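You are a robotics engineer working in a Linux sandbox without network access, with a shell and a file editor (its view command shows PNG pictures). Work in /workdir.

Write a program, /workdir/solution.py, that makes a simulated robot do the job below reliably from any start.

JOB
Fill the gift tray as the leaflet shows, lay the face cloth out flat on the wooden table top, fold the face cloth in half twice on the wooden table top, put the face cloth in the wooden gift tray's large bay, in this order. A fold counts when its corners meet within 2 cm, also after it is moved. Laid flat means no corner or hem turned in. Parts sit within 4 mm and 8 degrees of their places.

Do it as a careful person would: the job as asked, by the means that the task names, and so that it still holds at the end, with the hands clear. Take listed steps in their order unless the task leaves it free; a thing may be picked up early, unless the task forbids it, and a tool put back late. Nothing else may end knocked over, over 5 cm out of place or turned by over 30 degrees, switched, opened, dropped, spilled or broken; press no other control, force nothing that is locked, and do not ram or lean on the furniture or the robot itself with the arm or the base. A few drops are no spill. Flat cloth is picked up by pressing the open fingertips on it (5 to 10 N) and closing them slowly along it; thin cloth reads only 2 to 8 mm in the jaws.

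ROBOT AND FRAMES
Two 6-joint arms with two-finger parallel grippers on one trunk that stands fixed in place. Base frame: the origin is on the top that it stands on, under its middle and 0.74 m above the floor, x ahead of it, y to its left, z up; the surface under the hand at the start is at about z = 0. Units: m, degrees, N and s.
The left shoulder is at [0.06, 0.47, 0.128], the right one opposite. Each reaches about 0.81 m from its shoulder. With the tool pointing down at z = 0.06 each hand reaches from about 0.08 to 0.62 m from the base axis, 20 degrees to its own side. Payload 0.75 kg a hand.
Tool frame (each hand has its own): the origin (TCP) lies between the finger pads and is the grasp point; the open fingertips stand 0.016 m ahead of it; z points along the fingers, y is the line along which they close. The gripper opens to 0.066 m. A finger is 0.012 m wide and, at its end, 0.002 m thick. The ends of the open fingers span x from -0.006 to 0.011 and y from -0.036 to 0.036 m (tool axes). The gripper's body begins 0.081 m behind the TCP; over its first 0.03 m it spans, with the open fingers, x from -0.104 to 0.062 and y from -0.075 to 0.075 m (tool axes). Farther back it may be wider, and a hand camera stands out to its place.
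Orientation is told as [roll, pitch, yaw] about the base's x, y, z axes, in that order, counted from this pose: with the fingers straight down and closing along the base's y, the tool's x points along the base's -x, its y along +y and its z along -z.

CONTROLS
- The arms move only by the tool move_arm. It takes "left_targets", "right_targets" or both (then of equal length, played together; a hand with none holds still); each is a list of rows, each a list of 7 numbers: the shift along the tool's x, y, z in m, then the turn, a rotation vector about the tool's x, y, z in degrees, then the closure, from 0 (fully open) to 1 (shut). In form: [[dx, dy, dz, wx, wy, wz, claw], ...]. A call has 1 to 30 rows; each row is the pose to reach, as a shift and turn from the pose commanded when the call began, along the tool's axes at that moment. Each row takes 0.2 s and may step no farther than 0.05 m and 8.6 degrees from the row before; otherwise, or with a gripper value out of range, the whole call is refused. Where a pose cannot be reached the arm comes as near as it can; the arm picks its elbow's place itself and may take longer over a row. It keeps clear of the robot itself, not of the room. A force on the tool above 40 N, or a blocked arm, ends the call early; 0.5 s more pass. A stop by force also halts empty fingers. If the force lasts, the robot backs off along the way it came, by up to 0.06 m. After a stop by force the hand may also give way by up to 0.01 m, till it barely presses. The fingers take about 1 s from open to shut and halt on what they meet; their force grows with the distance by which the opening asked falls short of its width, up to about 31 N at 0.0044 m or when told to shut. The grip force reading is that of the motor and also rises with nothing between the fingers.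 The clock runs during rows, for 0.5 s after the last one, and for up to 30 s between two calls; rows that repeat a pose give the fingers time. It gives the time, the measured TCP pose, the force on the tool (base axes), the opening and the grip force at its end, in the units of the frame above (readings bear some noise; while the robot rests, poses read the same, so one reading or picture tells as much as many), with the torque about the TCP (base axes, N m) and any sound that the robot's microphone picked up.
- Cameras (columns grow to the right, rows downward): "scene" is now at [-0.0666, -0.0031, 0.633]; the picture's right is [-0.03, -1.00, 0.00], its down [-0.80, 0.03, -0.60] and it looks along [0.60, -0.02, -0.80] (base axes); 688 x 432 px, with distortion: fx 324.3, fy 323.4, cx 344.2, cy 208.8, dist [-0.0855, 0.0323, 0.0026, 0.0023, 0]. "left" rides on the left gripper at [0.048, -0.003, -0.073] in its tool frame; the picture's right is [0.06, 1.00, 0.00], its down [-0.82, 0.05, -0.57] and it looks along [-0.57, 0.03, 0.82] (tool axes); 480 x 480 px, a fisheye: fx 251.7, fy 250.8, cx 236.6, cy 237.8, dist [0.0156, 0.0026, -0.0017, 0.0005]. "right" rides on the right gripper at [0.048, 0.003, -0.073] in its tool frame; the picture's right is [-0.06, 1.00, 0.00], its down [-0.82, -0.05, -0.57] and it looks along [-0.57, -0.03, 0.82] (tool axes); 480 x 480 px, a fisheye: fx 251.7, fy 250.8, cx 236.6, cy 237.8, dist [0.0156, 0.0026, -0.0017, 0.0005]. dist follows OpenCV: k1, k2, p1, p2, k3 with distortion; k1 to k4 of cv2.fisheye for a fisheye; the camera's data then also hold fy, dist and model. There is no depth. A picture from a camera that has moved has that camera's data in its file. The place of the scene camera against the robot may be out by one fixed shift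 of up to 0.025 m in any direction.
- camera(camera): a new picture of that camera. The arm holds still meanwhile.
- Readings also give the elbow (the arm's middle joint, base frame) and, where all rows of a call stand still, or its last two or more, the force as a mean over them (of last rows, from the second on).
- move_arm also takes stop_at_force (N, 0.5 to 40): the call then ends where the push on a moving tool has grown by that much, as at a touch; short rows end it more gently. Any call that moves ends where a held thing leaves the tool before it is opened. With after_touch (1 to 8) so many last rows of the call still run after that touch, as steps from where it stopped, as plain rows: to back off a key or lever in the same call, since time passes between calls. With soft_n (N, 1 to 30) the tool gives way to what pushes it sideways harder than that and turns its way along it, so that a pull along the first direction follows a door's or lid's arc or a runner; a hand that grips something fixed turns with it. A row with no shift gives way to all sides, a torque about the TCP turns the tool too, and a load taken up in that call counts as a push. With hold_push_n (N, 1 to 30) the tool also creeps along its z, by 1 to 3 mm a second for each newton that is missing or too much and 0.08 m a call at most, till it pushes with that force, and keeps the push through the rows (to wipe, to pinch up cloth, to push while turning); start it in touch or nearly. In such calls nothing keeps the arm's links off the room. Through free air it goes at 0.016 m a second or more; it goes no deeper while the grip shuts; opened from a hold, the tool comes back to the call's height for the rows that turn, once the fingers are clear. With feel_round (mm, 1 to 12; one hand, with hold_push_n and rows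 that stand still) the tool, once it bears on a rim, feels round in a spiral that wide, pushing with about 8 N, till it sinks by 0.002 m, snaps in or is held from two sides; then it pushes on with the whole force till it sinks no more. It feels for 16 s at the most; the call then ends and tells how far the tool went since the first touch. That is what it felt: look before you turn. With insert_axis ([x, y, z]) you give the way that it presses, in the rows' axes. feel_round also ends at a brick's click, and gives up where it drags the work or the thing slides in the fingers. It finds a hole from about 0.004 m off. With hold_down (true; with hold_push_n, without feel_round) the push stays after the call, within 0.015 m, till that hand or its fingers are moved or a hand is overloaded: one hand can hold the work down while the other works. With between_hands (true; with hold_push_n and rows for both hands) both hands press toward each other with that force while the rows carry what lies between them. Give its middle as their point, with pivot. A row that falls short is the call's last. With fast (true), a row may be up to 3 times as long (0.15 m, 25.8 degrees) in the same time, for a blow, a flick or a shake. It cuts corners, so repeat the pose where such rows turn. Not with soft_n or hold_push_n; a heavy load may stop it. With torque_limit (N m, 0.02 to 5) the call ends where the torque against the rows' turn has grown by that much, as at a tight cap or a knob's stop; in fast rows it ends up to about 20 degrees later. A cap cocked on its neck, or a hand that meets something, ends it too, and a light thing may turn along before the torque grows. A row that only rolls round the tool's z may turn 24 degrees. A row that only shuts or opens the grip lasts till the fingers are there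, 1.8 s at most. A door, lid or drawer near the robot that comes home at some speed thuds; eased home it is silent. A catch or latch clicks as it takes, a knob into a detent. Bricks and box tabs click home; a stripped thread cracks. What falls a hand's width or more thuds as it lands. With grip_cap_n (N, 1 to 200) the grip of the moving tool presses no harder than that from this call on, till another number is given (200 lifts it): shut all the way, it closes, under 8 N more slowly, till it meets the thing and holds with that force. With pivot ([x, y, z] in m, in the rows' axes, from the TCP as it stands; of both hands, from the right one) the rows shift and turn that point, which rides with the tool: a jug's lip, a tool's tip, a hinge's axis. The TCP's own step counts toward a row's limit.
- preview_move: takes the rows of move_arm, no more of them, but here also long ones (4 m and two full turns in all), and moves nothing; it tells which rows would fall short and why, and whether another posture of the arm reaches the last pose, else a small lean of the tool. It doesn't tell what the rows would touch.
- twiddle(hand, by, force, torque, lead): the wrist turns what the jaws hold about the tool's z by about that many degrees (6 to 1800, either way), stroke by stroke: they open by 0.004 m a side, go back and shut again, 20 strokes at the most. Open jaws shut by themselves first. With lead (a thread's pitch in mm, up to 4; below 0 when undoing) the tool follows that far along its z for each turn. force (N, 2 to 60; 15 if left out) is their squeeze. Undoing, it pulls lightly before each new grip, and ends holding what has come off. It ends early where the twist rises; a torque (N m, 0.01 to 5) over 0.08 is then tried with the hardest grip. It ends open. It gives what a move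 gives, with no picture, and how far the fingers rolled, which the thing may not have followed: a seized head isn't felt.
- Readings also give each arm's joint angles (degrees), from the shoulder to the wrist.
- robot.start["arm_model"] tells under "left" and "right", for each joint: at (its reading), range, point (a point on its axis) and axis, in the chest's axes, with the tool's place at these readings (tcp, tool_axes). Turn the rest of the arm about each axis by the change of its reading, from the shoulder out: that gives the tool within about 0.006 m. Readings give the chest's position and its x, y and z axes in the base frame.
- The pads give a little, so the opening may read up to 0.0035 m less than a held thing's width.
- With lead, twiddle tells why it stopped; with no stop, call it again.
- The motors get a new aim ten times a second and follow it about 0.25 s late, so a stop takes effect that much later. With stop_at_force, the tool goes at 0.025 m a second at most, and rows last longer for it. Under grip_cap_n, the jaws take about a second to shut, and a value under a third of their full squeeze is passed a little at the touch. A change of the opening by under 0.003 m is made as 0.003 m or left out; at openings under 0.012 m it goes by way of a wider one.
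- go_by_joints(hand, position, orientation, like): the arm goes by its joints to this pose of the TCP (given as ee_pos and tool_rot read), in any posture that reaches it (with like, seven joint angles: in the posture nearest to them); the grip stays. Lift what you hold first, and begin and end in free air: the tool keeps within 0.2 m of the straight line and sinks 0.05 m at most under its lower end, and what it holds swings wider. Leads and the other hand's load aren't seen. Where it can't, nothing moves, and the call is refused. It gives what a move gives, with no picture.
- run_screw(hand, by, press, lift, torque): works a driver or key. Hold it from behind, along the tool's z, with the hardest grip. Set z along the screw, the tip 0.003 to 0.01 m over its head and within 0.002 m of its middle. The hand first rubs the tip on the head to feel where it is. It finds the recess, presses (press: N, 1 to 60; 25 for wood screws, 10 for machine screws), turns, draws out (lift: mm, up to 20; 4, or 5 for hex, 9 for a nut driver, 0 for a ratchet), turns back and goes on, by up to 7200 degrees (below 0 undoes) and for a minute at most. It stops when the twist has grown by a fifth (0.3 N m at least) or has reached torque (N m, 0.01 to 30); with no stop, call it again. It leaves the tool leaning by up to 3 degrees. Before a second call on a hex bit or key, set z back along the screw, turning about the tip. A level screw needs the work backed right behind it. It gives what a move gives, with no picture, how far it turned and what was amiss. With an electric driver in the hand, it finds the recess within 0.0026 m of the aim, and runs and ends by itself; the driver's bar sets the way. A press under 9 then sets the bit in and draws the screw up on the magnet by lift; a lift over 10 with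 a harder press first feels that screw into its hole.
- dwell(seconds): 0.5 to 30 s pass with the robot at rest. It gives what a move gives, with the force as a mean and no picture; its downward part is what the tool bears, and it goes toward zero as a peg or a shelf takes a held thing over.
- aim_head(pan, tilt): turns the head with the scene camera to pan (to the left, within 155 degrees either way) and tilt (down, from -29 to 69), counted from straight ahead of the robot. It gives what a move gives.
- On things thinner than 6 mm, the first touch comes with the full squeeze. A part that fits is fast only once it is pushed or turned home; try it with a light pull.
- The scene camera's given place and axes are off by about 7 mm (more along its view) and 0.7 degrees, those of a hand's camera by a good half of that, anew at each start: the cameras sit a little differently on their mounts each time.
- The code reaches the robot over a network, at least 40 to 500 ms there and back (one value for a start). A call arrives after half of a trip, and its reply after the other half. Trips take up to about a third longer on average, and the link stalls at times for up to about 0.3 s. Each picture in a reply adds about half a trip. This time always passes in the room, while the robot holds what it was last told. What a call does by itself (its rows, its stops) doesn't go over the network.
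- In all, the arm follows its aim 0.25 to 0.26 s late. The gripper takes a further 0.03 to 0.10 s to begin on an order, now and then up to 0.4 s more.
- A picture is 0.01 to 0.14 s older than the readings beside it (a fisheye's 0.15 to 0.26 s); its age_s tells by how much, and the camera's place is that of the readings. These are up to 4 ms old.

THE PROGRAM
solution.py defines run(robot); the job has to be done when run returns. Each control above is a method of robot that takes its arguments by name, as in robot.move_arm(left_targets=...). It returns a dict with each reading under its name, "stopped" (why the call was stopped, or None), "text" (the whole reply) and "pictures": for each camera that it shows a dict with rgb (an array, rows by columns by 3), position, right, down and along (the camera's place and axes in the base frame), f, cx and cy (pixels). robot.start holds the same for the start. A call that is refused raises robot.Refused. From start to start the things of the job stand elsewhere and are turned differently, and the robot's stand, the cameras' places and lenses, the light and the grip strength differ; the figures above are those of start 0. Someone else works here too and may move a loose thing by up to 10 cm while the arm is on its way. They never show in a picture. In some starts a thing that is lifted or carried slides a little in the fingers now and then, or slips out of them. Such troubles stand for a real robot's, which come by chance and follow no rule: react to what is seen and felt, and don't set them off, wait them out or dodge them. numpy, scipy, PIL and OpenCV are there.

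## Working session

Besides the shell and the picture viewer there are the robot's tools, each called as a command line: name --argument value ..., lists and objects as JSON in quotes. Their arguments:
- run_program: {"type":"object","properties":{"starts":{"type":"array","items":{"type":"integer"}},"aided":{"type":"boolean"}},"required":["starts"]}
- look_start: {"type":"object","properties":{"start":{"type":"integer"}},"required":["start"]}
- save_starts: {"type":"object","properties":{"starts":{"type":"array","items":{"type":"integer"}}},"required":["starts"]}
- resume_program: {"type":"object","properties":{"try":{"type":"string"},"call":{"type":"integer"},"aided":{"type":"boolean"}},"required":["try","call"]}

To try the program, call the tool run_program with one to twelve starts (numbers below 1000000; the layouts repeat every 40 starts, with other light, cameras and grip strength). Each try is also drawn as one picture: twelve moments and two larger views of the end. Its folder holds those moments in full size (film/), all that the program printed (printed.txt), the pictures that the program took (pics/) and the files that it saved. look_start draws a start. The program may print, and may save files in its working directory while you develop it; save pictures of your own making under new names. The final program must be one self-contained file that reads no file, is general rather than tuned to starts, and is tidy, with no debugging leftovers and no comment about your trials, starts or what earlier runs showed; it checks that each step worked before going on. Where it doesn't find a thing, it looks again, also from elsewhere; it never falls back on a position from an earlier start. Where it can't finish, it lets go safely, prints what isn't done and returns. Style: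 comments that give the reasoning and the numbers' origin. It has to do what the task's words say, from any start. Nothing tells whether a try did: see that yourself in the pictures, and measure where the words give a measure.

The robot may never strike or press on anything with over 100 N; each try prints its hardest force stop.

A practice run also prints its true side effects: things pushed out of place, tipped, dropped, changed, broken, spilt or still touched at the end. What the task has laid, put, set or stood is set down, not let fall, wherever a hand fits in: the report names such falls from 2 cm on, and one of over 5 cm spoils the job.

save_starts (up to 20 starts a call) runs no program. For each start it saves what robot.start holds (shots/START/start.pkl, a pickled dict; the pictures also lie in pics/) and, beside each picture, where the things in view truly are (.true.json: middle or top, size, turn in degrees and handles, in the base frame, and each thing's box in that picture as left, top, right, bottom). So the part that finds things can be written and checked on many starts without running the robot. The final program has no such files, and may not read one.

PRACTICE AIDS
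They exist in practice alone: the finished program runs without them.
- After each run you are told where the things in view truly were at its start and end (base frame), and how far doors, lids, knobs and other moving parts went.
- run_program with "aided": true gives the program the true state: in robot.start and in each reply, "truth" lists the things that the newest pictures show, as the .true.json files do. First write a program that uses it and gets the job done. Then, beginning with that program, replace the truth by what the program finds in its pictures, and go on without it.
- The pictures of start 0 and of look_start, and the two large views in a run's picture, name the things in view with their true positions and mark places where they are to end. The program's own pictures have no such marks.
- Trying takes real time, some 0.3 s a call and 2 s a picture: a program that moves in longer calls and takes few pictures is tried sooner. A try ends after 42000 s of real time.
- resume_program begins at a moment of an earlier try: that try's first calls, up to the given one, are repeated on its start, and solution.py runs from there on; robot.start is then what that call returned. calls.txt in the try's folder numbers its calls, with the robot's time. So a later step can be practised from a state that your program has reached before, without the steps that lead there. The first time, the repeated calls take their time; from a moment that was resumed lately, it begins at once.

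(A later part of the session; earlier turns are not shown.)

```bash
cd /workdir; sed -n 1,139p src/exp.py | cut -c1-220; cat build.py; grep -h "REL" runs/165_start2{19,20,21,24}/log.txt
```

```text
import prog
from prog import *
def stow(robot,cp,trace=False,**g):
    body,f,corners=restore(robot,cp+'/cp_step2.pkl'); prog.__dict__.update(g)
    for a in body.arms: a.unsure=False
    carry=f.carry
    def traced(paths,step=0.025,touching=False):
        for P in ([[T] for T in paths[f.left]] if trace and step<0.02 else [paths[f.left]]):
            carry({f.left:P},step,touching); body.look(); C=true_corners(); T=f.left.pose; t=tips_of(T)-frame_off(f.filler); M=turn(UP*heading(T[:2,1]))
            log('TR tips',mm(t),'c0..3',((C-t)@M*1000).round().astype(int).tolist())
    f.carry=traced
    body.look(); C0=true_corners(); f.stow(corners); body.look(); rel('end'); C=true_corners(); sg=np.sign(f.left.pose[0,1])
    log('TR shift',(((C-C[3])*sg-(C0-C0[3]))[:3,:2]*1000).round().astype(int).tolist(),'middle',mm(np.array(truth('face cloth')['centre'])[:2]+frame_off(f.filler)[:2]-f.bay()[0]))
def sweep(robot,cp,**g):
    body,f,corners=restore(robot,cp+'/cp_step2.pkl'); prog.__dict__.update(g); f.sweeps=0
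    for a in body.arms: a.unsure=False; a.update(robot.start); body.rejoin(a,REST[a.side])
    for _ in range(3):
        o=f.overview(4); rel('end'); c=o.rectangle(.15,.15,.025)
        if not o.is_rolled(c): break
        f.sweep(c)
def land(robot,way=None,sub=2,R_end=None):
    """from hanging at LANDING[0] in any run"""
    body,f,_=restore(robot,'091_start69/cp_step2.pkl'); arm=body.left
    for a in body.arms:
        a.zero_errors=np.zeros(6); a.shift=np.zeros(3); a.sag=np.zeros(6); a.update(robot.start); a.command=a.read; a.aim=a.pose; a.unsure=False
    arm.claw=1.0; ims=[]
    def see():
        v=body.look(); t=truth('wooden gift tray'); T=flat_pose(t['centre'],0,t['yaw'])@flat_pose((-0.144,-0.099),0,90); C=apply(np.linalg.inv(T),true_corners())
        log('TR tips',(apply(np.linalg.inv(T),tips_of(arm.pose))*1000).round().astype(int).tolist(),'c0..3',(C*1000).round().astype(int).tolist(),truth('face cloth').get('foot_top_z'),truth('face cloth').get('lies_open')
        u=v.project(apply(T,vec(.09,-.17,.06)),v.told); ims.append(np.clip(v.sample(u+np.stack(np.meshgrid(*[np.linspace(-95,95,340)]*2),-1))*1.2,0,255).astype(np.uint8)[:,:,::-1])
    see(); onward=toward(truth('wooden gift tray')['yaw']+90); t0=tips_of(arm.aim); R=arm.aim[:3,:3]; b0,l0,z0=0.155,0.09,0.20
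    W=np.array(way or LANDING); P=lambda w:tips_at(t0[:2]-(w[0]-b0)*onward+(w[1]-l0)*left_of(onward),t0[2]+w[2]-z0,(turn(w[3:]) if len(w)>3 else np.eye(3))@R)
    for a,b in zip(W,W[1:]):
        n=sub if np.linalg.norm((b-a)[:2])>0.03 else 1
        for k in range(1,n+1): f.carry({arm:[P(a+(b-a)*k/n)]},0.016,True); see()
    body.go(arm,pose(at(0.008*onward,0.002))@arm.aim,opening=FULL_OPENING,rows=6,touching=True); body.go(arm,pose(UP*0.06)@arm.aim,step=0.012); see()
    while len(ims)%4: ims.append(np.zeros_like(ims[0]))
    cv2.imwrite('/workdir/tmp/m.png',np.vstack([np.hstack(ims[i:i+4]) for i in range(0,len(ims),4)])); cv2.imwrite('land.png',cv2.imread('/workdir/tmp/m.png'))
def Y(*w): return [(0.155,0.09,0.20,0,0,0)]+[(b,l,z,0,0,y) for b,l,z,y in w]
TAIL=((0.031,-0.01,0.05,0),(0.008,0,0.026,0),(0,0,0.018,0))
W2=Y((0.155,0.14,0.20,-25),(0.155,0.14,0.122,-25),(0.15,0.04,0.118,-25),(0.125,0.0,0.11,-18),(0.08,-0.025,0.09,0),*TAIL)
W3=Y((0.155,0.145,0.20,-22),(0.155,0.145,0.122,-22),(0.15,0.055,0.116,-22),(0.12,0.015,0.103,-10),(0.075,-0.018,0.08,0),(0.031,-0.01,0.047,0),*TAIL[1:])
W4=Y((0.16,0.125,0.20,0),(0.16,0.125,0.125,0),(0.155,0.06,0.118,0),(0.125,0.005,0.11,0),(0.08,-0.028,0.09,0),*TAIL)
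def RS(*w): return Y(*[(0.049+l,0.023-b,z,90) for b,l,z in w])
W5=RS((0.30,0,0.20),(0.30,0,0.125),(0.22,0,0.105),(0.15,0,0.095),(0.09,0,0.075),(0.04,0,0.045),(0.008,0,0.026),(0,0,0.018))

def tow(robot,cp,**g):
    body,f,corners=restore(robot,cp+'/cp_step2.pkl'); prog.__dict__.update(g); arm=body.left; ims=[]
    for a in body.arms: a.unsure=False
    def see():
        v=body.look(); t=truth('wooden gift tray'); T=flat_pose(t['centre'],0,t['yaw'])@flat_pose((-0.144,-0.099),0,90); C=true_corners(); M=turn(UP*heading(arm.pose[:2,1])) if ims else np.eye(3)
        log('TR tips',(apply(np.linalg.inv(T),tips_of(arm.pose)-frame_off(f.filler))*1000).round().astype(int).tolist(),'c3',(apply(np.linalg.inv(T),C[3])*1000).round().astype(int).tolist(),'c0..2',((C-C[3])[:3]@M*1000).
        u=v.project(vec(*truth('face cloth')['centre'])); ims.append(np.clip(v.sample(u+np.stack(np.meshgrid(*[np.linspace(-75,75,340)]*2),-1))*1.2,0,255).astype(np.uint8)[:,:,::-1])
    carry=f.carry
    def traced(paths,step=0.025,touching=False):
        for T in paths[arm]: carry({arm:[T]},step,touching); see()
    f.carry=traced; see(); f.stow(corners); see(); rel('end'); final_parts(); log('TR middle',mm(np.array(truth('face cloth')['centre'])[:2]+frame_off(f.filler)[:2]-f.bay()[0]))
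    while len(ims)%4: ims.append(np.zeros_like(ims[0]))
    cv2.imwrite('land.png',np.vstack([np.hstack(ims[i:i+4]) for i in range(0,len(ims),4)]))

def tw(robot,cp,roll=14,inset=0.026,height=0.009,push=7,force=14,ease=None,rows=5,pics=False,lift=0.012,aside=None,hook=None):
    body,f,corners=restore(robot,cp+'/cp_step2.pkl'); arm=body.left; ims=[]; aside=ASIDE if aside is None else aside
    for a in body.arms: a.unsure=False
    out=[]
    def see(tag,look=True):
        if look: body.look()
        C=true_corners(); M=turn(UP*heading(arm.pose[:2,1])) if out else np.eye(3)
        out.append((C-C[3])[:3]@M*1000)
        log('TR %-7s'%tag,'tips',mm(tips_of(arm.pose)),'c3',mm(C[3]),out[-1][:,:2].round().astype(int).tolist(),'w %.1f'%(1000*arm.width),'roll %.1f'%np.degrees(np.arcsin(arm.pose[2,1])))
        if pics and look and len(out)>1: ims.append(np.clip(View(body.robot.camera(camera='left')['pictures']['left']).rgb,0,255).astype(np.uint8)[:380,50:430,::-1])
    rolled=lambda facing:down(facing-90,roll,facing+180)
    def towing(xy,z):
        share=np.interp(np.linalg.norm(xy-start),*TURNING)
        return tips_at(xy,z,rolled(heading(ahead)+share*(heading(onward)-heading(ahead))))
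    see('start',False)
    f.filler.seek_tray(f.outline.view)
    ahead=unit(corners[2]+corners[3]-corners[0]-corners[1]); middle=corners.mean(0)+aside*left_of(ahead)
    f.hover({arm:(middle+0.05*ahead,down(heading(ahead)-90))},FULL_OPENING)
    start=middle+(f.close_up(arm,middle+0.075*ahead,4).extent(middle,ahead,0.04)-inset)*ahead
    f.press({arm:(start,rolled(heading(ahead)))},height,push); see('landed',pics)
    if hook: hook(body,arm,see)
    else:
        stopped=body.grip([arm],0,rows,hold_push_n=push,grip_cap_n=force)
        if stopped or arm.width>0.023: log('TR regrip',stopped); body.grip([arm],0,2,hold_push_n=push,grip_cap_n=force+4)
        see('pinched',pics)
        if ease: body.grip([arm],0,ease[1],hold_push_n=ease[0]); see('eased',pics)
        body.lift([arm],lift)
    see('lifted')
    bay,onward=f.bay(); end=bay+RELEASE*onward+(aside-0.007)*left_of(onward)
    way=[(start+gone*toward(heading(ahead)+60),z) for gone,z in ((0.02,0.035),(0.07,0.06))]+[(end-short*onward,z) for short,z in TOW]
    f.carry({arm:[towing(*s) for s in way]},0.016,touching=True); see('towed',pics)
    body.go(arm,towing(end+0.008*onward,0.02),opening=FULL_OPENING,rows=6,touching=True); body.go(arm,pose(UP*0.06)@arm.aim,step=0.012)
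    body.look(); C=true_corners(); E=(C-C[3])[:3]@turn(UP*90)*1000
    log('TR shift',(E-out[0])[:,:2].round().astype(int).tolist(),'max %.0f'%(1000*max(np.linalg.norm((a-b)[:2]) for a in C for b in C)))
    if ims: cv2.imwrite('land.png',np.hstack(ims))

def snagged(robot):
    body,f,corners=restore(robot,'145_start209/cp_step1.pkl'); arm=body.right
    body.setbacks=Trouble,robot.Refused,ValueError,cv2.error
    for a in body.arms: a.update(robot.start); a.command=a.read; a.aim=a.pose; a.unsure=False; a.claw=claw_for(a.width)
    body.rejoin(body.left,REST['left'])
    body.rejoin(arm,pose(UP*0.012)@arm.pose); along=vec(0,1)
    body.go(arm,pose(at(0.025*along,0.002))@arm.aim,pose(at(0.025*along,0.048))@arm.aim,step=0.012)
    return body,f,arm,along
def unhook(robot,lean=30,gap=0.13,pull=0.10,push=10,way=((0.08,0.08),(0.08,0.06),(0.0,0.022),(0.08,0.02))):
    body,f,arm,along=snagged(robot); R=down(0); landed=vec(0.222,-0.17)
    def see(tag): log('TR',STATE['reply'].get('right_force'),STATE['reply'].get('left_force')); body.look(arm); body.look(); rel(tag)
    body.go(arm,tips_at(landed,0.08,R),step=0.025)
    for i,(d,z) in enumerate(way):
        body.go(arm,tips_at(landed-d*along,z,R),step=0.02)
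        if i!=1: see('way')
    tip=landed-d*along+0.033*along
    Rl=down(0,lean,90)
    body.go(arm,tips_at(tip,0.025,Rl),opening=0.012,step=0.02)
    spot={body.left:(tip+gap*along,down(-90,lean,-90))}
    f.hover(spot,0.04); f.press(spot,2*LAYER,push); see('held')
    log('TR',body.go(arm,arm.aim@pose((0,0,-pull)),step=0.01,touching=True)); see('pulled')
    body.lift([body.left],0.06); see('end')

def snag(robot,shift=(0,0),**g):
    """runs fold_second from just after the jaws opened in 139_start209 (call 230)"""
    body,f,corners=restore(robot,'145_start209/cp_step1.pkl'); arm=body.right; prog.__dict__.update(g)
    body.setbacks=Trouble,robot.Refused,ValueError,cv2.error
    for a in body.arms: a.update(robot.start); a.command=a.read; a.aim=a.pose; a.unsure=False; a.claw=claw_for(a.width)
    body.rejoin(body.left,REST['left']); w=arm.width; arm.width=0.048; corners=corners+shift
    class Fake:
        def extent(s,o,d,within): return 0.032 if within==0.016 else 0.04
    f.hover=lambda *a:None; f.close_up=lambda *a:Fake(); f.press=lambda s,*a:{arm:s[arm][0]}; f.pinch=f.swing=lambda *a:None; body.settle=lambda *a:None
    def unroll(arms,along,*a):
        for n in 'hover close_up press pinch swing unroll'.split(): delattr(f,n)
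        del body.settle; arm.width=w
        body.rejoin(arm,pose(UP*0.012)@arm.pose)
        body.go(arm,pose(at(0.025*along,0.002))@arm.aim,pose(at(0.025*along,0.048))@arm.aim,step=0.012)
    f.unroll=unroll
    f.fold_second(corners); body.look(arm); f.stage=QUARTERED
    if g.get('GO_ON'): f.fold_and_stow()
    else: f.overview(4)
    body.look(); rel('end')

"""python3 build.py dev [main.py] | final : joins src/[a-z]_*.py into solution.py"""
import sys,glob,re
mode=sys.argv[1]; out=[]
files=sorted(glob.glob('/workdir/src/[a-z]_*.py'))
for f in files:
    lines=[l for l in open(f).read().split('\n') if not re.match(r'from [a-z]_\w+ import \*',l)]
    if mode=='final': lines=[l for l in lines if not l.rstrip().endswith('#dbg')]
    out.append('\n'.join(lines).strip('\n'))
if mode=='dev':
    out.append(open('/workdir/src/dbgtools.py').read())
    open('/workdir/src/prog.py','w').write('\n\n\n'.join(out)+'\n')
    main=open(sys.argv[2]).read() if len(sys.argv)>2 else 'import prog\ndef run(robot):\n    prog.run(Spy(robot))\n'
    open('/workdir/solution.py','w').write("import sys; sys.path.insert(0,'/workdir/src'); sys.dont_write_bytecode=True\nfrom prog import *\n"+main)
else: open('/workdir/solution.py','w').write('\n\n\n'.join(out)+'\n')
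198 289.9 REL step0 [[0, -292, 0], [294, -299, 0], [297, 2, 0]] [148.0 84.0 3.0] max 419 top 0.01 1.0
220 324.1 REL step1 [[2, -300, 0], [1, -289, 17], [0, 9, 17]] [160.0 86.0 3.0] max 309 top 0.023 0.51
240 356.6 REL step2 [[1, -1, 20], [-1, 9, 12], [-4, 10, 6]] [161.0 63.0 3.0] max 12 top 0.042 0.27
259 391.7 REL stowed [[2, 1, 24], [-9, 4, 12], [-11, 2, 6]] [237.0 420.0 9.0] max 13 top 0.046 0.28
266 400.6 REL end [[2, 1, 24], [-9, 4, 12], [-11, 2, 6]] [237.0 420.0 9.0] max 13 top 0.046 0.28
181 260.9 REL step0 [[-1, -294, 0], [294, -298, 0], [299, 2, 0]] [147.0 89.0 3.0] max 421 top 0.01 1.0
208 300.8 REL step1 [[-1, -296, 0], [-2, -282, 16], [0, 12, 16]] [159.0 89.0 3.0] max 308 top 0.024 0.52
230 335.3 REL step2 [[1, 8, 21], [-1, 16, 14], [-4, 12, 6]] [163.0 66.0 3.0] max 16 top 0.043 0.26
249 370.9 REL stowed [[0, -4, 23], [-13, -1, 14], [-13, 1, 7]] [240.0 401.0 9.0] max 14 top 0.053 0.27
256 380.2 REL end [[0, -4, 23], [-13, -1, 14], [-13, 1, 7]] [240.0 401.0 9.0] max 14 top 0.053 0.27
196 268.1 REL step0 [[-1, -292, 0], [295, -299, 0], [298, 1, 0]] [142.0 86.0 3.0] max 420 top 0.009 1.0
225 310.1 REL step1 [[3, -299, 0], [9, -284, 18], [-1, 9, 16]] [155.0 84.0 3.0] max 308 top 0.024 0.5
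247 344.1 REL step2 [[-1, 3, 22], [3, 11, 12], [-4, 9, 7]] [155.0 61.0 3.0] max 11 top 0.041 0.27
267 378.8 REL stowed [[-2, 5, 24], [-11, 10, 13], [-11, 1, 9]] [236.0 360.0 9.0] max 15 top 0.049 0.27
274 388.1 REL end [[-2, 5, 24], [-11, 10, 13], [-11, 1, 9]] [236.0 360.0 9.0] max 15 top 0.049 0.27
214 302.1 REL step0 [[6, -299, -1], [302, -293, -1], [299, 9, -1]] [149.0 92.0 4.0] max 425 top 0.01 1.0
239 341.9 REL step1 [[2, -300, 0], [3, -289, 18], [-1, 6, 17]] [165.0 94.0 3.0] max 306 top 0.024 0.51
265 381.0 REL step2 [[-3, 0, 21], [-2, 11, 10], [-6, 6, 6]] [173.0 75.0 3.0] max 11 top 0.042 0.27
284 417.2 REL stowed [[2, 0, 25], [-12, 5, 12], [-9, 3, 6]] [232.0 432.0 9.0] max 15 top 0.059 0.26
291 426.7 REL end [[2, 0, 25], [-12, 5, 12], [-9, 3, 6]] [232.0 432.0 9.0] max 15 top 0.059 0.26
```

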